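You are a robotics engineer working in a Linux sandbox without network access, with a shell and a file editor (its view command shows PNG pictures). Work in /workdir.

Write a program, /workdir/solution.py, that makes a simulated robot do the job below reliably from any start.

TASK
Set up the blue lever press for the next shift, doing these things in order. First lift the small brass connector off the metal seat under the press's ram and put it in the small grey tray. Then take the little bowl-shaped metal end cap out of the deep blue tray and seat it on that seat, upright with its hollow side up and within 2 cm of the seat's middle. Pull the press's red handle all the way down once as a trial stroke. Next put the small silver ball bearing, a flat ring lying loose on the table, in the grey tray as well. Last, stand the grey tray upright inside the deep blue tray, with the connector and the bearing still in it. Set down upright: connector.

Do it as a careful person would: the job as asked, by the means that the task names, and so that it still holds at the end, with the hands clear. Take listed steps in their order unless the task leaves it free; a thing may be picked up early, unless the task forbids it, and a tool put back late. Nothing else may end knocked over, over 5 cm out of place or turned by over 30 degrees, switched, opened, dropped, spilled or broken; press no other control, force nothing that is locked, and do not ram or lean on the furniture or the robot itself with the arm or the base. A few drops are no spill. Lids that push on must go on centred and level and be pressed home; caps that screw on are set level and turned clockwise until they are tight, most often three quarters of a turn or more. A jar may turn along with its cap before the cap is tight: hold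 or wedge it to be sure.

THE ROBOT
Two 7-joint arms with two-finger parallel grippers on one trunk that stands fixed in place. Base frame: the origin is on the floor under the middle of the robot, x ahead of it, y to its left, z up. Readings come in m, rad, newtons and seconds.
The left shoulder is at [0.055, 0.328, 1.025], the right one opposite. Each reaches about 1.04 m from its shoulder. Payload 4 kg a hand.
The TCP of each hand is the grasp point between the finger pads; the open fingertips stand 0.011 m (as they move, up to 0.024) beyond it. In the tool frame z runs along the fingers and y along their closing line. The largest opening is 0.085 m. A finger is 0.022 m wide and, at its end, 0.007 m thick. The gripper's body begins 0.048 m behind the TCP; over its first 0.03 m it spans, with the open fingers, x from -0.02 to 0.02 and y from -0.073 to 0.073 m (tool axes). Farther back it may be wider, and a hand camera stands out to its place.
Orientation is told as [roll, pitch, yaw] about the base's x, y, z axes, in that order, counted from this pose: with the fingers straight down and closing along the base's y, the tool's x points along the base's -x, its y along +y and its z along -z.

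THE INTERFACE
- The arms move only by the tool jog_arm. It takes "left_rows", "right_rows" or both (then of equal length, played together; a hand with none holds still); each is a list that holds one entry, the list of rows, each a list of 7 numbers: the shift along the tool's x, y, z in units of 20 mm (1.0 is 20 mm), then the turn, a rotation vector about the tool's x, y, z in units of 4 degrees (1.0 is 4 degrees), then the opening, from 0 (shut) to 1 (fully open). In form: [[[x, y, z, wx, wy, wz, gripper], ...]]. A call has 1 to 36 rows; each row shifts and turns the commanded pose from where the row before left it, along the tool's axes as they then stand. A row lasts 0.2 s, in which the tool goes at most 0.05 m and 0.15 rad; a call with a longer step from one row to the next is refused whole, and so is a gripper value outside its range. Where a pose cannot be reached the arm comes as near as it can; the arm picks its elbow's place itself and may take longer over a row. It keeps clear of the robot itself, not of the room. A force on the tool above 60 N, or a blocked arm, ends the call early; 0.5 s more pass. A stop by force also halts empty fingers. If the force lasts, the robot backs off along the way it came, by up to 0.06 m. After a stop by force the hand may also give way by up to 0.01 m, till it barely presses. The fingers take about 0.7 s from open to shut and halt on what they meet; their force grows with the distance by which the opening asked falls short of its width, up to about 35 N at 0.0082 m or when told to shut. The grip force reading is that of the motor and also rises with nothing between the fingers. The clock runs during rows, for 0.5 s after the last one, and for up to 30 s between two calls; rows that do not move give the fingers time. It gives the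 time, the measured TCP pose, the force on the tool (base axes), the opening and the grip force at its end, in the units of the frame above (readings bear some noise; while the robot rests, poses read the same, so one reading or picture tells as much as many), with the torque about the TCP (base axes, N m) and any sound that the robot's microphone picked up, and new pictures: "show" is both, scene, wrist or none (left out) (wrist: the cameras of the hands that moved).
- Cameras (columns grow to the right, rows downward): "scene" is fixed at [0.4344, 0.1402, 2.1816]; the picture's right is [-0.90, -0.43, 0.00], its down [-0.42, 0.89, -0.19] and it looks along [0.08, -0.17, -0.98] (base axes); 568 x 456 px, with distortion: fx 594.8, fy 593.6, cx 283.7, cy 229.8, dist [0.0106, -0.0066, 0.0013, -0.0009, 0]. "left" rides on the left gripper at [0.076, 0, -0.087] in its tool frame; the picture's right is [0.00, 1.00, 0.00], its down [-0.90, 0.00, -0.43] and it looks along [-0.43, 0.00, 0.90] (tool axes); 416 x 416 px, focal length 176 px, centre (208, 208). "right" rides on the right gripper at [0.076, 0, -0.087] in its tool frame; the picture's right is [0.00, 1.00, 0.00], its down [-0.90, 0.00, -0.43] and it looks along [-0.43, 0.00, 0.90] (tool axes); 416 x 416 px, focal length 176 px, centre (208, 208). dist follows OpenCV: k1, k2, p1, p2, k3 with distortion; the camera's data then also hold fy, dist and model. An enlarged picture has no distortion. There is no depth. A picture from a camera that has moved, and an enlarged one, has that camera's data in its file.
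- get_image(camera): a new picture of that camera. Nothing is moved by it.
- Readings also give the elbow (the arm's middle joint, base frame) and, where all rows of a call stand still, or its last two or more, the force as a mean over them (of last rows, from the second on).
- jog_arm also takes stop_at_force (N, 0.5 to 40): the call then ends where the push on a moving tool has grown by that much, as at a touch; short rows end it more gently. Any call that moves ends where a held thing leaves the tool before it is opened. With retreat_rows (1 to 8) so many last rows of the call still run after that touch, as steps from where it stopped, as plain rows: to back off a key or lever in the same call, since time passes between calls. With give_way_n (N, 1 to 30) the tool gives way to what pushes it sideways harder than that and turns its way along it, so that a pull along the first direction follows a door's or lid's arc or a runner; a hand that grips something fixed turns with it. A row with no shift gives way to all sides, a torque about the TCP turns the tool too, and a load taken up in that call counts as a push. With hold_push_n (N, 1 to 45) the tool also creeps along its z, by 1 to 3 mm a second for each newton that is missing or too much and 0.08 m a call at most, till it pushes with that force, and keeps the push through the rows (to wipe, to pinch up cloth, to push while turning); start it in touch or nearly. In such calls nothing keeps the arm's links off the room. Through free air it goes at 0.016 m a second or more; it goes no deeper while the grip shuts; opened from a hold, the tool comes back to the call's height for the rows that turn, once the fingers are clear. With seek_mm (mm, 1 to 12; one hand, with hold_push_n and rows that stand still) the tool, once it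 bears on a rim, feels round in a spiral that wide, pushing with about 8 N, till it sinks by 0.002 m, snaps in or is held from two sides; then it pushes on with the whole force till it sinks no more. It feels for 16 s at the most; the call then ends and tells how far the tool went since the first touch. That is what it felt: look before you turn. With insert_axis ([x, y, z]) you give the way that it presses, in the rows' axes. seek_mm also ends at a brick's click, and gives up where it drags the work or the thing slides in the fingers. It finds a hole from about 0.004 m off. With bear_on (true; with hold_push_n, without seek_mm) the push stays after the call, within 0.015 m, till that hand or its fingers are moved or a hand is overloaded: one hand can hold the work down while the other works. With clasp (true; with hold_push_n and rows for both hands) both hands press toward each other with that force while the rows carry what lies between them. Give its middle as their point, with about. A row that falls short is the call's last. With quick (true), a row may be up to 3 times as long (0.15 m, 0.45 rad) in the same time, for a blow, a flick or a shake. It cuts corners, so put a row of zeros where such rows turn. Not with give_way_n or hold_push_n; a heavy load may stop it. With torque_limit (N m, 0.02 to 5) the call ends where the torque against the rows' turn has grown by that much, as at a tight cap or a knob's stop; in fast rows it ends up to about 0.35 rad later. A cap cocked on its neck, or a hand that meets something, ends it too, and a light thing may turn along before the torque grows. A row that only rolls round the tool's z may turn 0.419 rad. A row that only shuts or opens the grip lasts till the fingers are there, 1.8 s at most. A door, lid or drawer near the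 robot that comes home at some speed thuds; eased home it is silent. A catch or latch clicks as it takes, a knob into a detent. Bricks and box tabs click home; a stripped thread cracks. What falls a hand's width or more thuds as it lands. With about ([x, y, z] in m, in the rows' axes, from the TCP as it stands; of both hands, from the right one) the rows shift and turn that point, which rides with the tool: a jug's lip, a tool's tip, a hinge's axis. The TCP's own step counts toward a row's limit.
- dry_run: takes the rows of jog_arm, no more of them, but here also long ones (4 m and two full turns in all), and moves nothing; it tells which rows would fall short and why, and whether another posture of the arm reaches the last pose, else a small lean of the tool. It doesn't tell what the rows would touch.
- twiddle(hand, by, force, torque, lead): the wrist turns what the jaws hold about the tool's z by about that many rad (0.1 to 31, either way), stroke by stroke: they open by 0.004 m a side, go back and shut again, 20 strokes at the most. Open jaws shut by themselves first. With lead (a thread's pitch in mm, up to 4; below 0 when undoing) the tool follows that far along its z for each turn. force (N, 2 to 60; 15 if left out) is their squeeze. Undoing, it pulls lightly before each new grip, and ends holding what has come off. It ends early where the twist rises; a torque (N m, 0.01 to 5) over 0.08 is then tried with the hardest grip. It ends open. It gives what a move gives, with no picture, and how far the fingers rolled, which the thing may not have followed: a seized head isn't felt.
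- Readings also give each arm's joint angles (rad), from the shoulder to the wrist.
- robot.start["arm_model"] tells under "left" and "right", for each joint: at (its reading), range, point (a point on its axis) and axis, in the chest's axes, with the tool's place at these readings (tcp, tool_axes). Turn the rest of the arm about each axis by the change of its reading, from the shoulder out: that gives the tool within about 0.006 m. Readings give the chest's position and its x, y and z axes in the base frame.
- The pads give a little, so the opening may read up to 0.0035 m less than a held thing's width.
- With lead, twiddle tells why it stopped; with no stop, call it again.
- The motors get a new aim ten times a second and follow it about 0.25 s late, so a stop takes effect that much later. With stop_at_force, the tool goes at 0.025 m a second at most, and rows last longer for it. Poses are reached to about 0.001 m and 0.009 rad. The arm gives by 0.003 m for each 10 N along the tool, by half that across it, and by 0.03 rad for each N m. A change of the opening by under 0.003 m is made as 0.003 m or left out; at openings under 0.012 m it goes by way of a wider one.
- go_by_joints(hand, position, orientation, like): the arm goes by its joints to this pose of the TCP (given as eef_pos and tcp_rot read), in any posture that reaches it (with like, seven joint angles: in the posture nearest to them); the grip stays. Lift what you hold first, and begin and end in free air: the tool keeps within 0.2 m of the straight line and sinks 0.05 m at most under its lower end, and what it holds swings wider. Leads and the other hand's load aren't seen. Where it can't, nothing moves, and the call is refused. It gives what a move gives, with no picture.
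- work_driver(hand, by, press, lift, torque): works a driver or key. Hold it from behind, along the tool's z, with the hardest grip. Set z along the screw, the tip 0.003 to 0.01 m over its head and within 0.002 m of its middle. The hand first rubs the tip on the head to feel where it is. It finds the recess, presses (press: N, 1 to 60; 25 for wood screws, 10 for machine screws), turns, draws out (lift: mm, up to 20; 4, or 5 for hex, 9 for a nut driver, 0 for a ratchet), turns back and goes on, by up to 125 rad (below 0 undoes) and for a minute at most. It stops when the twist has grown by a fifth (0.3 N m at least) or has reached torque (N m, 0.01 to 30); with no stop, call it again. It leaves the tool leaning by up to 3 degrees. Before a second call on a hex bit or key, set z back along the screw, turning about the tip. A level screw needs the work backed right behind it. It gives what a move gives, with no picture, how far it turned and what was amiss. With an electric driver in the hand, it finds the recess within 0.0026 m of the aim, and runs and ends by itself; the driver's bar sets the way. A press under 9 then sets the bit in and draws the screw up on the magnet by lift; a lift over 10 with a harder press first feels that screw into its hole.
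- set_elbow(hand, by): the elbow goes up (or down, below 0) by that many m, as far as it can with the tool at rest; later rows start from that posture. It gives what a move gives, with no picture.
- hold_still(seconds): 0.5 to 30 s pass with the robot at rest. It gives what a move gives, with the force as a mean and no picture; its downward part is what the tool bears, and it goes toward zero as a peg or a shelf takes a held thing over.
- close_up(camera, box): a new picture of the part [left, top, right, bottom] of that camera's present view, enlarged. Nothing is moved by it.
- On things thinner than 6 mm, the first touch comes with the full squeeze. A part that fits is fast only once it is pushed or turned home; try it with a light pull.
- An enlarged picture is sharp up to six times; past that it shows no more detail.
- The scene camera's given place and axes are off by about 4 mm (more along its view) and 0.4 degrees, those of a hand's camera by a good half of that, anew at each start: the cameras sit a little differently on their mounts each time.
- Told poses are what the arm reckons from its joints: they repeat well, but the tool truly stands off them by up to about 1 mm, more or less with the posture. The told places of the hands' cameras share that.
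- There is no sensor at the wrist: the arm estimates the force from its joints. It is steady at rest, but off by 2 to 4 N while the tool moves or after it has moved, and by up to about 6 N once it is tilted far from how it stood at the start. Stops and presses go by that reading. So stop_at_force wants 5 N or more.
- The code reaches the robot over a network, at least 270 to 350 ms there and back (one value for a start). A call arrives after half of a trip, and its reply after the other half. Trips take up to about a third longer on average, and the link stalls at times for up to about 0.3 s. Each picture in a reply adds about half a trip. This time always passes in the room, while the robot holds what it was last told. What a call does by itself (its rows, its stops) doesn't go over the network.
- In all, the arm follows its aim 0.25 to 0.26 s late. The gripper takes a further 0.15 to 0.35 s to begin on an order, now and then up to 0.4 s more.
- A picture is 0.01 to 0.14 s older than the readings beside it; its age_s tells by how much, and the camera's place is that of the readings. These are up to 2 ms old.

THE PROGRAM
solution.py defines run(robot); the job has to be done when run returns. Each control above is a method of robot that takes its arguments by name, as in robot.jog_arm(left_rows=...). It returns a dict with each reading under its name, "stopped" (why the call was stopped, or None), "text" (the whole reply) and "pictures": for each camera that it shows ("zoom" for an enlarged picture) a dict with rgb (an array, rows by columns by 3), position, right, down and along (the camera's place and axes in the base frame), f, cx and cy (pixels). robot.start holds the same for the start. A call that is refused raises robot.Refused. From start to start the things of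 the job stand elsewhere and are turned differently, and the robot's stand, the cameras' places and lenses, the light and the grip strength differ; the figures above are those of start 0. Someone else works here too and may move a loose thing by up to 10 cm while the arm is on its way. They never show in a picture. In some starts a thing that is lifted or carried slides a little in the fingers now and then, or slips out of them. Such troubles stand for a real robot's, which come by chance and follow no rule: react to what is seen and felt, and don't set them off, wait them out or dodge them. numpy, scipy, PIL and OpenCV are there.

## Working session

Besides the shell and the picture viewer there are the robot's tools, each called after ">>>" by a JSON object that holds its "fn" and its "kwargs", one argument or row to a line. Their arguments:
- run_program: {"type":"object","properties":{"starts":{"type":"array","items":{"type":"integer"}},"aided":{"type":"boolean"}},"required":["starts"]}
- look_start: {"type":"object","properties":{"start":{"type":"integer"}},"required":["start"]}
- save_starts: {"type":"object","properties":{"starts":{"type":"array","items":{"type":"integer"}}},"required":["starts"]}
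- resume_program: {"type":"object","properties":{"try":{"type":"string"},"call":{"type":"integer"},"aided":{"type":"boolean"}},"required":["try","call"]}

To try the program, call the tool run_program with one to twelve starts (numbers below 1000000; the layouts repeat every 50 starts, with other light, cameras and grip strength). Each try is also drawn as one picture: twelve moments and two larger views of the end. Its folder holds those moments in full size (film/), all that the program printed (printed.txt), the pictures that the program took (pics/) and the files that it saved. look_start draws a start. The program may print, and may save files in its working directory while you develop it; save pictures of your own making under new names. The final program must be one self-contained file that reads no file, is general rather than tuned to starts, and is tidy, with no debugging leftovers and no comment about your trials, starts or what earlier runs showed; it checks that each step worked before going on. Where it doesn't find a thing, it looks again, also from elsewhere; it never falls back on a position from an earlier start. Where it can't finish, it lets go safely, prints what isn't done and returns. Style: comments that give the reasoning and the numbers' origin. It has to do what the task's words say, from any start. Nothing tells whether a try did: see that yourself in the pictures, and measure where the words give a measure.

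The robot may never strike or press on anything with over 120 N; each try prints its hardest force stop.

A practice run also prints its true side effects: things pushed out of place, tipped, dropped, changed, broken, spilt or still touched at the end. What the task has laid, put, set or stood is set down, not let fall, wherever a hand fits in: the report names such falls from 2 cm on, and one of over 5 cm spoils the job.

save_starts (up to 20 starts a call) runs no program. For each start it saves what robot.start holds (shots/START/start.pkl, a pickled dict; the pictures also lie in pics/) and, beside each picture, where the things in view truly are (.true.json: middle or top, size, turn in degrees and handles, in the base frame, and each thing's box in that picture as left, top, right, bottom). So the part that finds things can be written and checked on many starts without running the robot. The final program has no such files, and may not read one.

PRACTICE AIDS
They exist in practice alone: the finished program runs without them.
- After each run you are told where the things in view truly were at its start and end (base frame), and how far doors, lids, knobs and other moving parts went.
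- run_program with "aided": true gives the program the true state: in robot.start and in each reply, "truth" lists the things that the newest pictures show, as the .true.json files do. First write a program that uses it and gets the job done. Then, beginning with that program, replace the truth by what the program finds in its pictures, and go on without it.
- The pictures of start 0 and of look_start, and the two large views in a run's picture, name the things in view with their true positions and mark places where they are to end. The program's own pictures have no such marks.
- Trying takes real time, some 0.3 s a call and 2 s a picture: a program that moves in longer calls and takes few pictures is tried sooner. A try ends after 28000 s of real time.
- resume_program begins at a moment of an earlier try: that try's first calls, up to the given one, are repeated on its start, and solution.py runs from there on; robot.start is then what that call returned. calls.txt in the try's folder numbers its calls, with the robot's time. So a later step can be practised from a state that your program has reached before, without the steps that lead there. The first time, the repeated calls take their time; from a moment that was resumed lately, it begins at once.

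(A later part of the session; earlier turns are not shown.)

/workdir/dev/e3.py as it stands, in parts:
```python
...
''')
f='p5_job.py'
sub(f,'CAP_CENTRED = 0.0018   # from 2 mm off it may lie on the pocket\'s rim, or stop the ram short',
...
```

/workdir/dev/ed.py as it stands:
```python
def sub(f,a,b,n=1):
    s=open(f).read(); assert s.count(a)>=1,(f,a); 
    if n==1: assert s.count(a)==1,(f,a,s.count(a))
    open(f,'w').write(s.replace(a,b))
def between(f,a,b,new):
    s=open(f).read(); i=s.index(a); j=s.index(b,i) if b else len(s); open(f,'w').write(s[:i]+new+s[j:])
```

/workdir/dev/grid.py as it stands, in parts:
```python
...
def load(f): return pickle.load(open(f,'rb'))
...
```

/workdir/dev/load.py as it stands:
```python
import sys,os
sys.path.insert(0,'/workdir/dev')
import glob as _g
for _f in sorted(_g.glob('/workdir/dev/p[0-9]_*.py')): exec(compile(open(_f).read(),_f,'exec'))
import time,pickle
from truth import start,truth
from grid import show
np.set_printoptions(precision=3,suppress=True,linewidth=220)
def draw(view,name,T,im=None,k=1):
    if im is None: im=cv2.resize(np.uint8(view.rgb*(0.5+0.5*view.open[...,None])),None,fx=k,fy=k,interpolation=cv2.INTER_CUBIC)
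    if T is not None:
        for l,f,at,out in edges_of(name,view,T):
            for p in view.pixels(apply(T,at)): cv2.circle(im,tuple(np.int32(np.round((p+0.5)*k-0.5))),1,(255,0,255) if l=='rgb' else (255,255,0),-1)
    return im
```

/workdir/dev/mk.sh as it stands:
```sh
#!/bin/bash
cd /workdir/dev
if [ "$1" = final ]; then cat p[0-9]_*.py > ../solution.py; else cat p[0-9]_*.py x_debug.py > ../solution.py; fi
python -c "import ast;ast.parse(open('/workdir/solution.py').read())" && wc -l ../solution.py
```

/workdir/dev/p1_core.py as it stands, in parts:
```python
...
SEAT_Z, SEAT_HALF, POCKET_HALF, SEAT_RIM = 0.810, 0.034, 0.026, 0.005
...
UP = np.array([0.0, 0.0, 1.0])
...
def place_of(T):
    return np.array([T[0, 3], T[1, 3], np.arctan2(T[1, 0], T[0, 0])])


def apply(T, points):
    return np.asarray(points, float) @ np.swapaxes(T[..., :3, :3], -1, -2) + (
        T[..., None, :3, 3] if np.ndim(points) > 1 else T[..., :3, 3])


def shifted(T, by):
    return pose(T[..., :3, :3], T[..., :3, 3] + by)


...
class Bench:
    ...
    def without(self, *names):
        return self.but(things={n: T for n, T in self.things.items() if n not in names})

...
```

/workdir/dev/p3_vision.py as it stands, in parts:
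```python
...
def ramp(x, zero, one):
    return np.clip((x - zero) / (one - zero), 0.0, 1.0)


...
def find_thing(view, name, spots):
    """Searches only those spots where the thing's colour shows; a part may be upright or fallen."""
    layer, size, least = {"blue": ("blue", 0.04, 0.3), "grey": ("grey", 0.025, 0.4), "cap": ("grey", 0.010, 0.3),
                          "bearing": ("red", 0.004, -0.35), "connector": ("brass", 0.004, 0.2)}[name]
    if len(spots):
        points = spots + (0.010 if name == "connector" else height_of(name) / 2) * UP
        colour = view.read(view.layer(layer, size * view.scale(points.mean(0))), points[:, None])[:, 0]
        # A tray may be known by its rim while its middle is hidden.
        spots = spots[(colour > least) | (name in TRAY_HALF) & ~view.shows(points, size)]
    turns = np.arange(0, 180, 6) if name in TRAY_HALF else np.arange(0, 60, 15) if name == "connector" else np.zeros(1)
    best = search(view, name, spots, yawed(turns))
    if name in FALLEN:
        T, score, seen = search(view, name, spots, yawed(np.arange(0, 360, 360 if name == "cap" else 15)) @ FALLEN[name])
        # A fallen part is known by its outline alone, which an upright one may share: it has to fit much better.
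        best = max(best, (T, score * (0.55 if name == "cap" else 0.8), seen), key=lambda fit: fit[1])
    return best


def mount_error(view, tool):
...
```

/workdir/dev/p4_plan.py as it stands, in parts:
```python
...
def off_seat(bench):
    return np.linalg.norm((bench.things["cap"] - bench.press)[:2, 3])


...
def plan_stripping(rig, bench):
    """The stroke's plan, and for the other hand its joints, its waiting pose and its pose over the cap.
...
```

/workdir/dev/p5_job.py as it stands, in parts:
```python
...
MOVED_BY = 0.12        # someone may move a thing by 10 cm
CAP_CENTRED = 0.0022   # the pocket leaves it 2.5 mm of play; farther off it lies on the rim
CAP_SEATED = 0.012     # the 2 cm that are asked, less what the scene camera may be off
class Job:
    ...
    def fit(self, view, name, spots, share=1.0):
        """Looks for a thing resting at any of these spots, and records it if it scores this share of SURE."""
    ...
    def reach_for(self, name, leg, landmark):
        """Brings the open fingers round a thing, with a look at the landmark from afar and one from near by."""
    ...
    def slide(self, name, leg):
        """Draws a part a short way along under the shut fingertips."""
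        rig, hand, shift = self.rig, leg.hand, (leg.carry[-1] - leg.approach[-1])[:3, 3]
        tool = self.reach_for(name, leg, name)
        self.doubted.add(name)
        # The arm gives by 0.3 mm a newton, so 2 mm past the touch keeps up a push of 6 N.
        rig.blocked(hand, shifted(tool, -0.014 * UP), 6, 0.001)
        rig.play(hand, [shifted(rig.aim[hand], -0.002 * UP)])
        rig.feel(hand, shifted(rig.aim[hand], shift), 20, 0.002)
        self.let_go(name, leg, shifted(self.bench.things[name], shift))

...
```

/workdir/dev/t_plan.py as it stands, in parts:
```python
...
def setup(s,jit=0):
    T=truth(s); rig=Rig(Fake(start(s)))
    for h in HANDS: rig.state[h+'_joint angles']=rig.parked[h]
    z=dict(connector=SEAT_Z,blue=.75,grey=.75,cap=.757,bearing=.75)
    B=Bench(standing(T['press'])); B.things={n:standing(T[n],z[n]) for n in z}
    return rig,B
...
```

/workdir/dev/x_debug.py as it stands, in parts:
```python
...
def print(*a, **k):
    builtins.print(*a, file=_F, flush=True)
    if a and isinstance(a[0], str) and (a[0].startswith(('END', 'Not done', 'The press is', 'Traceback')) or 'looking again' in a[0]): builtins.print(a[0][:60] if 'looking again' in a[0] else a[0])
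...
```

```bash
cd /workdir/dev; cat > e4.py <<'E'
from ed import *
sub('p3_vision.py','''        # A fallen part is known by its outline alone, which an upright one may share: it has to fit much better.
        best = max(best, (T, score * (0.55 if name == "cap" else 0.8), seen), key=lambda fit: fit[1])
''','''        # A fallen part is known by its outline alone, which an upright one may share: it has to fit much
        # better.  A cap has to be in nearly full view as well, or its hollow may just be hidden.
        weight = 0.55 * ramp(seen, 0.2, 0.8) if name == "cap" else 0.8
        best = max(best, (T, score * weight, seen), key=lambda fit: fit[1])
''')
sub('p5_job.py','CAP_CENTRED = 0.0022   # the pocket leaves it 2.5 mm of play; farther off it lies on the rim','CAP_CENTRED = 0.0025   # its play in the pocket; farther off it may lie on the rim')
sub('p5_job.py','''        tool = self.reach_for(name, leg, name)
        self.doubted.add(name)
''','''        tool = self.reach_for(name, leg, "seat" if name == "cap" and off_seat(self.bench) < SEAT_HALF else name)
        self.doubted.add(name)
''')
E
PYTHONPATH=. python e4.py && ./mk.sh
```

```text
2096 ../solution.py
```

>>> {"fn": "resume_program", "kwargs": {
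  "try": "033_start29",
  "call": 285,
  "aided": true
}}

```text
start 29: the program ran to its end; ended at 1032 s after 192 calls; force stops 0; side effects: none; picture: runs/035_start29/film.png
truly, at the start (base frame, m): hose connector middle [0.881, -0.216, 0.828], turned 146.0 degrees; ball bearing tray inside top [0.891, 0.215, 0.757], turned 78.0 degrees; end cap middle [0.5, -0.151, 0.765], turned -21.0 degrees; lever press nest top [0.891, -0.212, 0.81], turned -135.0 degrees; lever press handle middle [0.846, -0.224, 1.313], turned to -0.0 degrees (shut 0.0, open 80.0); ball bearing middle [0.815, 0.083, 0.753], turned 43.0 degrees; ball bearing tray middle [0.891, 0.215, 0.772], turned 78.0 degrees; end cap tray inside top [0.511, -0.124, 0.757], turned -18.0 degrees; end cap tray middle [0.511, -0.124, 0.805], turned -18.0 degrees
truly, at the end (base frame, m): hose connector middle [0.532, -0.131, 0.782], turned 136.0 degrees; ball bearing tray inside top [0.531, -0.131, 0.764], turned -19.0 degrees; end cap middle [0.89, -0.212, 0.818], turned -81.0 degrees; lever press nest top [0.891, -0.212, 0.81], turned -135.0 degrees; lever press handle middle [0.846, -0.224, 1.313], turned to -0.0 degrees (shut 0.0, open 80.0); ball bearing middle [0.573, -0.147, 0.767], turned 30.0 degrees; ball bearing tray middle [0.531, -0.131, 0.779], turned -19.0 degrees; end cap tray inside top [0.51, -0.124, 0.757], turned -18.0 degrees
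truly, parts that move: lever press handle turns from 0 (shut) to 80 (open) degrees: -0 at the start, -0 to 76.3 on the way, -0 at the end; lever press ram slides from 0 (shut) to 80 (open) mm: -0 at the start, -0 to 76.3 on the way, 0 at the end
The press is set up.
END #477 t1028 [1592s]
```

```bash
cd /workdir/dev; cat ../runs/035_start29/dbg.txt | cut -c1-150 | sed -n '1,/stroke/p' | grep -v jog_arm | head -50
```

```text
resumed 033_start29 285
#286 t612 [667s] find cap
   #287 t612 see cap       scenez s0.02 v0.37 [ 0.7079 -0.2304  0.75  ] 
#287 t612 [670s] hunt cap
   #295 t631 see cap       scenez s0.14 v0.81 [ 0.6653 -0.1717  0.75  ] 
   #295 t631 see cap       scenez s0.56 v0.68 [ 0.6622 -0.1709  0.766 ] 
   #295 t631 see cap       scenez s0.12 v0.89 [ 0.8725 -0.2141  0.81  ] 
   #296 t631 see cap       scenez s0.13 v0.82 [ 0.6645 -0.1716  0.75  ] 
   #296 t631 see cap       scenez s0.56 v0.68 [ 0.6622 -0.1709  0.766 ] 
#296 t631 [733s] take cap w47 right lean 180d cost 6.2 final False
   #302 t649 see cap       rightz s0.12 v1.00 [ 0.661  -0.1718  0.75  ] 
   #302 t649 see cap       rightz s0.52 v1.00 [ 0.6612 -0.1723  0.766 ] 
   #305 t656 see cap       rightz s0.13 v1.00 [ 0.6589 -0.1723  0.75  ] 
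   #306 t656 see cap       rightz s0.17 v1.00 [ 0.6588 -0.169   0.75  ] 
   #306 t656 see cap       rightz s0.51 v1.00 [ 0.6603 -0.1721  0.766 ] 
   #309 shut: 0.0480 [ 0.4  0.  -1. ]
#310 t667 [810s] put cap w47 right lean 180d cost 6.2 final False
   #320 t688 see cap       rightz s0.11 v1.00 [0.5419 0.0769 0.75  ] 
   #320 t688 see cap       rightz s0.53 v1.00 [0.5423 0.0769 0.766 ] 
#320 t688 [862s] take cap w47 right lean 120d cost 3.0 final False
   #330 t708 see cap       rightz s0.08 v1.00 [0.5438 0.0769 0.75  ] 
   #331 t708 see cap       rightz s0.14 v0.34 [0.6412 0.1164 0.75  ] 
   #334 t715 see cap       rightz s0.09 v1.00 [0.5368 0.0793 0.75  ] 
   #335 t715 see cap       rightz s0.15 v0.95 [0.5314 0.0814 0.75  ] 
   #338 shut: 0.0464 [-0.6  2.5  3.1]
#339 t726 [958s] put cap w47 right lean 120d cost 3.0 final False
   #349 t754 see cap       rightz s0.50 v1.00 [ 0.7858 -0.2454  0.79  ] err  -5.2  -3.4 dz 0
#349 t754 [1035s] take cap w48 right lean 55u cost 3.0 final True
   #360 t774 see cap       rightz s0.52 v1.00 [ 0.7925 -0.2403  0.79  ] err   1.5   1.7 dz 0
   #360 t774 see cap       rightz s0.53 v1.00 [ 0.7899 -0.2396  0.806 ] err  -1.1   2.4 (fallen model) dz 16
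   #363 t780 see cap       rightz s0.62 v1.00 [ 0.7924 -0.2403  0.79  ] err   1.4   1.7 dz 0
   #366 shut: 0.0476 [-1.2  0.9  2.1]
#367 t790 [1125s] put cap w48 right lean 55u cost 3.0 final True
   #370 t794 see seat      rightz s0.57 v0.64 [ 0.8921 -0.2104  0.    ] err   1.1   1.6
   #371 t794 see cap       rightz s0.60 v0.96 [ 0.8369 -0.1935  0.86  ] err   0.9   1.5 dz 1
   in hand: slid [-0.7575  1.2434  0.0044] err [0.9418 1.5177 1.0397] tilt 0
   #379 t811 see seat      rightz s0.58 v0.84 [ 0.8926 -0.2113  0.    ] err   1.6   0.7
   #380 t811 see cap       rightz s0.50 v1.00 [ 0.8916 -0.2101  0.81  ] err   1.6   0.9 dz 0
#380 t811 [1183s] stroke 
```

>>> {"fn": "resume_program", "kwargs": {
  "try": "033_start61",
  "call": 177,
  "aided": true
}}

```text
start 61: the program ran to its end; ended at 571 s after 13 calls; force stops 0; side effects: none; picture: runs/036_start61/film.png
truly, at the start (base frame, m): hose connector middle [0.82, -0.212, 0.828], turned -45.0 degrees; ball bearing tray inside top [0.703, 0.356, 0.757], turned 43.0 degrees; end cap middle [0.696, -0.091, 0.765], turned 38.0 degrees; lever press nest top [0.82, -0.212, 0.81], turned -135.0 degrees; lever press handle middle [0.776, -0.224, 1.313], turned to -0.0 degrees (shut 0.0, open 80.0); ball bearing middle [0.907, 0.132, 0.753], turned 11.0 degrees; ball bearing tray middle [0.703, 0.356, 0.772], turned 43.0 degrees; end cap tray inside top [0.679, -0.068, 0.757], turned 40.0 degrees
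truly, at the end (base frame, m): hose connector middle [0.703, 0.356, 0.775], turned 9.0 degrees; ball bearing tray inside top [0.703, 0.356, 0.757], turned 43.0 degrees; end cap middle [0.82, -0.212, 0.894], turned 28.0 degrees; lever press nest top [0.82, -0.212, 0.81], turned -135.0 degrees; lever press handle middle [0.776, -0.224, 1.313], turned to -0.0 degrees (shut 0.0, open 80.0); ball bearing middle [0.907, 0.132, 0.753], turned 11.0 degrees; ball bearing tray middle [0.703, 0.356, 0.772], turned 43.0 degrees; end cap tray inside top [0.679, -0.068, 0.757], turned 40.0 degrees
truly, parts that move: lever press handle turns from 0 (shut) to 80 (open) degrees: -0 at the start, -0 to 76.2 on the way, -0 at the end; lever press ram slides from 0 (shut) to 80 (open) mm: -0 at the start, -0 to 76.2 on the way, 0 at the end
no way to move the cap was found; looking again
no way to move the cap was found; looking again
no way to move the cap was found; looking again
no way to move the cap was found; looking again
no way to move the cap was found; looking again
no way to move the cap was found; looking again
Not done, or not confirmed: the cap is on the seat; the bearing is in the grey tray; the grey tray stands in the blue one
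END #190 t432 [1199s]
```

```bash
cd /workdir/dev; cat ../runs/036_start61/dbg.txt | cut -c1-150 | head -30; python - <<'E'
import pickle
st=pickle.load(open('/workdir/runs/033_start61/state_177.pkl','rb')); print({k:v for k,v in st.items() if k[0]!='_'})
E
```

```text
resumed 033_start61 177
#178 t420 [721s] find cap
   #179 t420 see cap       scenez s0.10 v1.00 [ 0.8064 -0.2111  0.81  ] err -13.6   0.9 dz -76
#179 t420 [724s] hunt cap
   #184 t432 see cap       scenez s0.10 v0.28 [ 0.861  -0.4848  0.75  ] err  41.0 -272.8 dz -136
   #184 t432 see cap       scenez s0.46 v0.70 [ 0.8521 -0.2317  0.81  ] err  32.1 -19.7 dz -76
   #184 t432 see cap       scenez s0.56 v0.82 [ 0.8504 -0.2308  0.826 ] err  30.4 -18.8 (fallen model) dz -60
   #185 t432 see cap       scenez s0.45 v0.72 [ 0.8523 -0.232   0.81  ] err  32.3 -20.0 dz -76
   #185 t432 see cap       scenez s0.47 v0.82 [ 0.8507 -0.2305  0.826 ] err  30.7 -18.5 (fallen model) dz -60
no way to move the cap was found; looking again
#185 t432 [788s] withdraw 
#185 t432 [788s] find cap
   #186 t432 see cap       scenez s0.46 v0.71 [ 0.8521 -0.2321  0.81  ] err  32.1 -20.1 dz -76
   #186 t432 see cap       scenez s0.48 v0.82 [ 0.8507 -0.2305  0.826 ] err  30.7 -18.5 (fallen model) dz -60
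no way to move the cap was found; looking again
#186 t432 [871s] withdraw 
#186 t432 [871s] find cap
   #187 t432 see cap       scenez s0.46 v0.72 [ 0.8523 -0.2319  0.81  ] err  32.3 -19.9 dz -76
   #187 t432 see cap       scenez s0.48 v0.82 [ 0.8507 -0.2305  0.826 ] err  30.7 -18.5 (fallen model) dz -60
no way to move the cap was found; looking again
#187 t432 [952s] withdraw 
#187 t432 [952s] find cap
   #188 t432 see cap       scenez s0.46 v0.71 [ 0.8521 -0.232   0.81  ] err  32.1 -20.0 dz -76
   #188 t432 see cap       scenez s0.48 v0.82 [ 0.8507 -0.2305  0.826 ] err  30.7 -18.5 (fallen model) dz -60
no way to move the cap was found; looking again
#188 t432 [1032s] withdraw 
#188 t432 [1032s] find cap
   #189 t432 see cap       scenez s0.46 v0.72 [ 0.8524 -0.232   0.81  ] err  32.4 -20.0 dz -76
   #189 t432 see cap       scenez s0.48 v0.82 [ 0.8507 -0.2305  0.826 ] err  30.7 -18.5 (fallen model) dz -60
no way to move the cap was found; looking again
{'doubted': {'cap'}, 'fell': set(), 'slides': Counter({'connector': 0, 'cap': 0}), 'pressed': False, 'stroked': True, 'tray_handy': True, 'tray_shifted': False}
```

```bash
cd /workdir/dev; echo "job.pressed = True" > hook.py
```

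```text
(no output)
```

>>> {"fn": "resume_program", "kwargs": {
  "try": "033_start61",
  "call": 177,
  "aided": true
}}

```text
start 61: the program ran to its end; ended at 753 s after 157 calls; force stops 0; side effects: none; picture: runs/037_start61/film.png
truly, at the start (base frame, m): hose connector middle [0.82, -0.212, 0.828], turned -45.0 degrees; ball bearing tray inside top [0.703, 0.356, 0.757], turned 43.0 degrees; end cap middle [0.696, -0.091, 0.765], turned 38.0 degrees; lever press nest top [0.82, -0.212, 0.81], turned -135.0 degrees; lever press handle middle [0.776, -0.224, 1.313], turned to -0.0 degrees (shut 0.0, open 80.0); ball bearing middle [0.907, 0.132, 0.753], turned 11.0 degrees; ball bearing tray middle [0.703, 0.356, 0.772], turned 43.0 degrees; end cap tray inside top [0.679, -0.068, 0.757], turned 40.0 degrees
truly, at the end (base frame, m): hose connector middle [0.697, -0.053, 0.782], turned 7.0 degrees; ball bearing tray inside top [0.697, -0.053, 0.764], turned 41.0 degrees; end cap middle [0.82, -0.214, 0.818], turned 30.0 degrees; lever press nest top [0.82, -0.212, 0.81], turned -135.0 degrees; lever press handle middle [0.776, -0.224, 1.313], turned to -0.0 degrees (shut 0.0, open 80.0); ball bearing middle [0.663, -0.082, 0.767], turned -1.0 degrees; ball bearing tray middle [0.697, -0.053, 0.779], turned 41.0 degrees; end cap tray inside top [0.679, -0.068, 0.757], turned 41.0 degrees
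truly, parts that move: lever press handle turns from 0 (shut) to 80 (open) degrees: -0 at the start, -0 to -0 on the way, -0 at the end; lever press ram slides from 0 (shut) to 80 (open) mm: 0 at the start, 0 to 0 on the way, 0 at the end
The press is set up.
END #334 t748 [719s]
```

```bash
cd /workdir/dev; rm hook.py; cat ../runs/037_start61/dbg.txt | cut -c1-190 | head -60
```

```text
resumed 033_start61 177
#178 t420 [6s] find cap
#178 t420 [6s] peek [ 0.8195 -0.2134  0.81  ]
   #181 t423 see seat      leftz  s0.60 v0.86 [ 0.8195 -0.2134  0.    ] err  -0.5  -1.4
   #182 t423 see cap       leftz  s0.09 v1.00 [ 0.805  -0.2151  0.81  ] err -15.0  -3.1 dz -76
#182 t423 [18s] take cap w48 right lean 60u cost 1.7 final False
   #197 t457 see seat      rightz s0.52 v0.75 [ 0.8228 -0.2132  0.    ] err   2.8  -1.2
   #200 t463 see seat      rightz s0.59 v0.65 [ 0.8225 -0.2129  0.    ] err   2.5  -0.9
   #201 t466 jog_arm right [0.8115, -0.2118, 0.9175] F [0.7, -2.9, 0.3] op 0.0579 
   #202 t468 jog_arm right [0.8114, -0.2116, 0.907] F [0.5, -2.0, 2.1] op 0.0579 
   #203 shut: 0.0467 [-1.9 -1.5  2.9]
#204 t473 [125s] put cap w48 right lean 60u cost 5.0 final False
   #209 t488 jog_arm right [0.5719, 0.1231, 0.7805] F [0.6, -1.8, 0.2] op 0.0467 
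   #210 t491 jog_arm right [0.572, 0.1224, 0.7709] F [0.6, -1.3, 1.9] op 0.0467 stopped in row 9 (right hand): the force on the tool changed by as much as was asked; the commanded pose now l
   #214 t497 see cap       rightz s0.62 v1.00 [0.5822 0.1262 0.75  ] err   1.2   0.2 dz 0
   #214 t497 see cap       rightz s0.54 v1.00 [0.5812 0.1256 0.766 ] err   0.2  -0.4 (fallen model) dz 16
#214 t497 [180s] take cap w48 right lean 55u cost 2.0 final True
   #218 t504 see cap       rightz s0.60 v1.00 [0.5825 0.1263 0.75  ] err   1.5   0.3 dz 0
   #218 t504 see cap       rightz s0.58 v1.00 [0.5818 0.1257 0.766 ] err   0.8  -0.3 (fallen model) dz 16
   #221 t510 see cap       rightz s0.63 v1.00 [0.582  0.1267 0.75  ] err   1.0   0.7 dz 0
   #222 t514 jog_arm right [0.5737, 0.121, 0.7827] F [-0.5, -2.2, 2.0] op 0.0582 
   #223 t515 jog_arm right [0.5734, 0.1211, 0.7721] F [-0.7, -2.8, 2.8] op 0.0582 
   #224 shut: 0.0477 [-0.8 -2.8  2.4]
#225 t519 [230s] put cap w48 right lean 55u cost 2.0 final True
   #229 t529 see seat      rightz s0.48 v0.80 [ 0.8231 -0.2127  0.    ] err   3.1  -0.7
   #230 t529 see cap       rightz s0.62 v0.94 [ 0.7406 -0.2204  0.8781] err   1.6  -0.4 dz 1
   in hand: slid [-0.4333 -0.2245  2.0005] err [ 1.0612 -0.4434  3.1397] tilt 0
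   #232 t538 jog_arm right [0.8134, -0.2137, 0.8405] F [0.5, -2.3, 0.2] op 0.0477 
   #233 t540 jog_arm right [0.8144, -0.2138, 0.8389] F [0.1, -1.2, 0.0] op 0.0477 stopped in row 7 (right hand): the force on the tool changed by as much as was asked; the commanded pose now
   #234 t542 jog_arm right [0.8134, -0.2134, 0.8373] F [1.2, -2.3, -0.5] op 0.0477 stopped in row 5 (right hand): the force on the tool changed by as much as was asked; the commanded pose no
   #238 t549 see seat      rightz s0.49 v0.87 [ 0.8237 -0.2126  0.    ] err   3.7  -0.6
   #239 t549 see cap       rightz s0.43 v1.00 [ 0.8233 -0.2137  0.81  ] err   3.3   0.3 dz 0
#239 t549 [316s] take bearing w22 left lean 40u cost 7.1 final False
   #254 t588 see bearing   leftz  s0.75 v1.00 [0.9069 0.1315 0.75  ] err  -0.1  -0.5 dz 0
   #257 t594 see bearing   leftz  s0.76 v1.00 [0.9071 0.1318 0.75  ] err   0.1  -0.2 dz 0
   #258 t597 jog_arm left [0.9, 0.1343, 0.7854] F [1.3, 3.3, 2.2] op 0.0419 
   #259 t598 jog_arm left [0.9003, 0.134, 0.7757] F [-0.1, 2.2, 3.2] op 0.0419 
   #260 shut: 0.0211 [0.8 3.1 3.8]
#261 t602 [406s] put bearing w22 left lean 40u cost 7.1 final False
   #266 t617 jog_arm left [0.5375, 0.0922, 0.7853] F [0.7, 3.3, 3.8] op 0.0211 
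   #267 t620 jog_arm left [0.5379, 0.0925, 0.776] F [-0.4, 3.6, 9.0] op 0.0211 
   #271 t626 see bearing   leftz  s0.74 v1.00 [0.5406 0.0857 0.75  ] err  -1.4  -0.3 dz 0
#271 t626 [466s] take bearing w22 left lean 0d cost 1.0 final True
   #280 t643 see bearing   leftz  s0.67 v1.00 [0.5427 0.085  0.75  ] err   0.7  -1.0 dz 0
   #283 t648 see bearing   leftz  s0.69 v1.00 [0.5425 0.0855 0.75  ] err   0.5  -0.5 dz 0
   #284 t651 jog_arm left [0.5428, 0.086, 0.7836] F [-0.4, -0.5, 0.6] op 0.0422 
   #285 t653 jog_arm left [0.5425, 0.0859, 0.7744] F [0.1, 0.7, 0.7] op 0.0422 
   #286 shut: 0.0221 [0.1 0.9 2. ]
#287 t656 [520s] put bearing w22 left lean 0d cost 1.0 final True
   #290 t663 see grey      leftz  s0.44 v0.83 [0.7035 0.3562 0.75  ] err   0.5   0.2 yaw -0.1 dz 0
   #292 t668 jog_arm left [0.67, 0.3263, 0.7908] F [0.8, 1.3, 0.5] op 0.0221 
   #293 t671 jog_arm left [0.6704, 0.3266, 0.7815] F [-0.6, 1.3, 5.3] op 0.0221 
   #297 t677 see bearing   leftz  s0.70 v1.00 [0.6709 0.3252 0.757 ] err   0.9  -0.8 dz 0
#297 t677 [566s] take grey w17 left lean 10d cost 3.4 final True
   #302 t687 see grey      leftz  s0.51 v0.98 [0.7038 0.3569 0.75  ] err   0.8   0.9 yaw -0.9 dz 0
   #305 t692 see grey      leftz  s0.44 v0.85 [0.7039 0.3569 0.75  ] err   0.9   0.9 yaw -0.0 dz 0
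   #306 t695 jog_arm left [0.6455, 0.3069, 0.818] F [0.2, 2.1, 1.6] op 0.0355 
   #307 t697 jog_arm left [0.6462, 0.3067, 0.8068] F [0.3, 1.8, 0.6] op 0.0355 
   #308 shut: 0.0173 [0.  1.5 0.8]
#309 t700 [603s] put grey w17 left lean 10d cost 3.4 final True
```

```bash
cd /workdir/dev; ls ../shots | tr '\n' ' '; nproc; cat > t_strip3.py <<'E'
from t_plan import *
for s in map(int,sys.argv[1:]):
    rig,B=setup(s); B=B.without('connector'); B.things['cap']=shifted(B.press,SEAT_Z*UP)
    t0=time.time(); p=plan_stripping(rig,B)
    b=apply(np.linalg.inv(B.press),B.things['blue'][:3,3])
    print(s,'press',place_of(B.press).round(2),'blue',b[:2].round(2), p and (p[0][1],round(p[0][0],1)),'%.0fs'%(time.time()-t0),flush=True)
E
(python t_strip3.py $(seq 0 2 29) > /tmp/a.txt & python t_strip3.py $(seq 1 2 29) > /tmp/b.txt; wait); sort -n /tmp/a.txt /tmp/b.txt
```

```text
0 1 10 11 12 13 14 15 16 17 18 19 2 20 21 22 23 24 25 26 27 28 29 3 4 5 6 7 8 9 2
0 press [ 0.88 -0.02  0.  ] blue [-0.4  -0.22] ('right', np.float64(2.3)) 1s
1 press [ 0.82 -0.28 -0.79] blue [-0.35 -0.02] ('right', np.float64(1.5)) 2s
2 press [ 0.82 -0.21 -0.79] blue [-0.32 -0.2 ] ('right', np.float64(1.5)) 2s
3 press [ 0.82 -0.21 -0.79] blue [-0.39 -0.17] ('right', np.float64(1.5)) 2s
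4 press [ 0.82 -0.21 -0.79] blue [-0.44 -0.05] ('right', np.float64(1.5)) 4s
5 press [ 0.82 -0.28 -0.79] blue [-0.31 -0.23] ('right', np.float64(1.5)) 3s
6 press [ 0.89 -0.21 -0.79] blue [-0.26 -0.16] ('right', np.float64(1.2)) 1s
7 press [ 0.88 -0.02  0.  ] blue [-0.24 -0.18] ('right', np.float64(2.4)) 1s
8 press [ 0.82 -0.21 -0.79] blue [-0.37 -0.21] ('right', np.float64(1.5)) 2s
9 press [ 0.86 -0.25 -0.79] blue [-0.34 -0.06] ('right', np.float64(1.7)) 2s
10 press [ 0.82 -0.21 -0.79] blue [-0.45 -0.24] ('right', np.float64(1.5)) 1s
11 press [ 0.82 -0.21 -0.79] blue [-0.2  0. ] ('right', np.float64(1.5)) 2s
12 press [ 0.82 -0.21 -0.79] blue [-0.36 -0.14] ('right', np.float64(1.5)) 3s
13 press [ 0.82 -0.28 -0.79] blue [-0.23 -0.21] ('right', np.float64(1.5)) 1s
14 press [ 0.82 -0.21 -0.79] blue [-0.38 -0.09] ('right', np.float64(1.5)) 3s
15 press [0.78 0.43 0.  ] blue [-0.34 -0.23] None 0s
16 press [ 0.82 -0.21 -0.79] blue [-0.44 -0.24] ('right', np.float64(1.5)) 1s
17 press [ 0.82 -0.21 -0.79] blue [-0.4  -0.13] ('right', np.float64(1.5)) 3s
18 press [0.73 0.43 0.  ] blue [-0.42 -0.15] ('right', np.float64(2.7)) 1s
19 press [ 0.82 -0.21 -0.79] blue [-0.36 -0.09] ('right', np.float64(1.7)) 3s
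20 press [ 0.86 -0.25 -0.79] blue [-0.22 -0.2 ] ('right', np.float64(1.2)) 2s
21 press [ 0.82 -0.21 -0.79] blue [-0.41 -0.11] ('right', np.float64(1.5)) 3s
22 press [ 0.82 -0.21 -0.79] blue [-0.34 -0.18] ('right', np.float64(1.5)) 3s
23 press [ 0.82 -0.21 -0.79] blue [-0.38 -0.1 ] ('right', np.float64(1.5)) 3s
24 press [ 0.82 -0.21 -0.79] blue [-0.23 -0.16] ('right', np.float64(1.5)) 1s
25 press [ 0.82 -0.21 -0.79] blue [-0.36 -0.12] ('right', np.float64(1.5)) 2s
26 press [ 0.82 -0.28 -0.79] blue [-0.46 -0.2 ] ('right', np.float64(1.5)) 1s
27 press [ 0.82 -0.28 -0.79] blue [-0.33 -0.15] ('right', np.float64(1.5)) 3s
28 press [ 0.82 -0.28 -0.79] blue [-0.39 -0.21] ('right', np.float64(1.5)) 2s
29 press [ 0.89 -0.21 -0.79] blue [-0.33 -0.21] ('right', np.float64(1.0)) 1s
```

>>> {"fn": "resume_program", "kwargs": {
  "try": "033_start57",
  "call": 161,
  "aided": true
}}

```text
start 57: the program ran to its end; ended at 564 s after 86 calls; force stops 0; side effects: none; picture: runs/038_start57/film.png
truly, at the start (base frame, m): hose connector middle [0.88, -0.02, 0.828], turned 0.0 degrees; ball bearing tray inside top [0.553, 0.064, 0.757], turned -153.0 degrees; end cap middle [0.629, -0.171, 0.765], turned -153.0 degrees; lever press nest top [0.88, -0.02, 0.81], turned -90.0 degrees; lever press handle middle [0.857, -0.06, 1.313], turned to -0.0 degrees (shut 0.0, open 80.0); ball bearing middle [0.859, 0.195, 0.753], turned -80.0 degrees; ball bearing tray middle [0.553, 0.064, 0.772], turned -153.0 degrees; end cap tray inside top [0.641, -0.197, 0.757], turned -150.0 degrees; end cap tray middle [0.641, -0.197, 0.805], turned -150.0 degrees
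truly, at the end (base frame, m): hose connector middle [0.671, -0.206, 0.782], turned -31.0 degrees; ball bearing tray inside top [0.661, -0.187, 0.764], turned -151.0 degrees; end cap middle [0.881, -0.021, 0.818], turned 167.0 degrees; lever press nest top [0.88, -0.02, 0.81], turned -90.0 degrees; lever press handle middle [0.857, -0.06, 1.313], turned to -0.0 degrees (shut 0.0, open 80.0); ball bearing middle [0.651, -0.169, 0.767], turned -103.0 degrees; ball bearing tray middle [0.661, -0.187, 0.779], turned -151.0 degrees; end cap tray inside top [0.641, -0.197, 0.757], turned -150.0 degrees
truly, parts that move: lever press handle turns from 0 (shut) to 80 (open) degrees: -0 at the start, -0 to 76.3 on the way, -0 at the end; lever press ram slides from 0 (shut) to 80 (open) mm: -0 at the start, -0 to 76.3 on the way, 0 at the end
The press is set up.
END #247 t560 [965s]
```

```bash
cd /workdir/dev; cat ../runs/038_start57/dbg.txt | cut -c1-170 | head -40
```

```text
resumed 033_start57 161
#162 t382 [648s] take bearing w22 left lean 50u cost 8.6 final False
   #166 t391 see bearing   leftz  s0.69 v1.00 [0.9539 0.1751 0.75  ] err  -1.1   1.1 dz 0
   #169 t396 see bearing   leftz  s0.76 v1.00 [0.9538 0.1745 0.75  ] err  -1.2   0.5 dz 0
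   #170 t399 jog_arm left [0.9449, 0.1826, 0.7839] F [0.0, 1.1, 1.0] op 0.0424 
   #171 t400 jog_arm left [0.9444, 0.1816, 0.7737] F [-0.3, 1.1, 0.4] op 0.0424 
   #172 shut: 0.0220 [-0.4  1.4  0.4]
#173 t404 [688s] put bearing w22 left lean 50u cost 8.6 final False
   #177 t414 jog_arm left [0.6239, 0.2824, 0.7831] F [0.2, 0.9, 0.0] op 0.022 
   #178 t417 jog_arm left [0.624, 0.2823, 0.7737] F [0.5, 1.2, 1.4] op 0.022 stopped in row 9 (left hand): the force on the tool changed by as much as was asked; the comm
   #182 t423 see bearing   leftz  s0.66 v1.00 [0.6328 0.2743 0.75  ] err  -1.2   1.3 dz 0
#182 t423 [734s] take bearing w22 left lean 0d cost 0.8 final True
   #188 t434 see bearing   leftz  s0.72 v1.00 [0.6335 0.274  0.75  ] err  -0.5   1.0 dz 0
   #191 t438 see bearing   leftz  s0.74 v1.00 [0.6334 0.2739 0.75  ] err  -0.6   0.9 dz 0
   #192 t441 jog_arm left [0.6331, 0.2737, 0.7836] F [-0.1, 0.3, 0.1] op 0.0424 
   #193 t443 jog_arm left [0.6333, 0.2745, 0.774] F [-0.2, 0.7, -1.4] op 0.0424 
   #194 shut: 0.0220 [-0.3 -0.8 -1.8]
#195 t446 [774s] put bearing w22 left lean 0d cost 0.8 final True
   #198 t451 see grey      leftz  s0.69 v0.82 [0.5533 0.0641 0.75  ] err   0.3   0.1 yaw -0.3 dz 0
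   #200 t456 jog_arm left [0.5437, 0.0837, 0.7903] F [-1.6, 0.1, -0.5] op 0.022 
   #201 t459 jog_arm left [0.5441, 0.0834, 0.7811] F [-1.2, -0.2, -0.1] op 0.022 stopped in row 9 (left hand): the force on the tool changed by as much as was asked; the 
   #205 t465 see bearing   leftz  s0.67 v1.00 [0.5439 0.0828 0.757 ] err  -0.1   0.8 dz 0
#205 t465 [807s] take grey w17 right lean 0d cost 2.4 final True
   #217 t499 see grey      rightz s0.67 v0.94 [0.5534 0.0652 0.75  ] err   0.4   1.2 yaw -0.4 dz 0
   #220 t504 see grey      rightz s0.60 v0.81 [0.5529 0.0651 0.75  ] err  -0.1   1.1 yaw -0.5 dz 0
   #221 t507 jog_arm right [0.4844, 0.0303, 0.8178] F [-0.2, 1.1, -1.0] op 0.0364 
   #222 t508 jog_arm right [0.4844, 0.0303, 0.8071] F [-0.7, 2.4, -0.1] op 0.0364 
   #223 shut: 0.0168 [-1.2  1.2  3.5]
#224 t512 [868s] put grey w17 right lean 0d cost 2.4 final True
   #227 t519 see blue      rightz s0.76 v0.46 [ 0.6419 -0.1961  0.75  ] err   0.9   0.9 yaw -0.5 dz 0
   #228 t519 see grey      rightz s0.53 v0.54 [ 0.665  -0.1838  0.8873] err   2.0   1.2 yaw 0.6 dz 0
   in hand: slid [1.9383 0.0834 1.0004] err [1.8464 1.3106 1.3157] tilt 0
   #230 t528 jog_arm right [0.5924, -0.2232, 0.8242] F [-0.8, 0.7, -0.7] op 0.0168 
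   #231 t530 jog_arm right [0.5935, -0.2232, 0.8145] F [-1.1, 3.2, 3.7] op 0.0168 
   #235 t537 see grey      rightz s0.57 v0.94 [ 0.6611 -0.1868  0.757 ] err   0.1   0.2 yaw -0.1 dz 0
   #236 t537 see connector rightz s0.44 v1.00 [ 0.671  -0.2052  0.764 ] err   0.0   0.8 dz 0
   #236 t537 see connector rightz s0.32 v1.00 [ 0.6629 -0.2009  0.7765] err  -8.1   5.1 (fallen model) dz 12
   #237 t537 see bearing   rightz s0.71 v1.00 [ 0.6511 -0.1685  0.764 ] err   0.1   0.5 dz 0
#243 t560 [955s] find grey
   #244 t560 see grey      scenez s0.69 v0.80 [ 0.6627 -0.1843  0.757 ] err   1.7   2.7 yaw -0.2 dz 0
```

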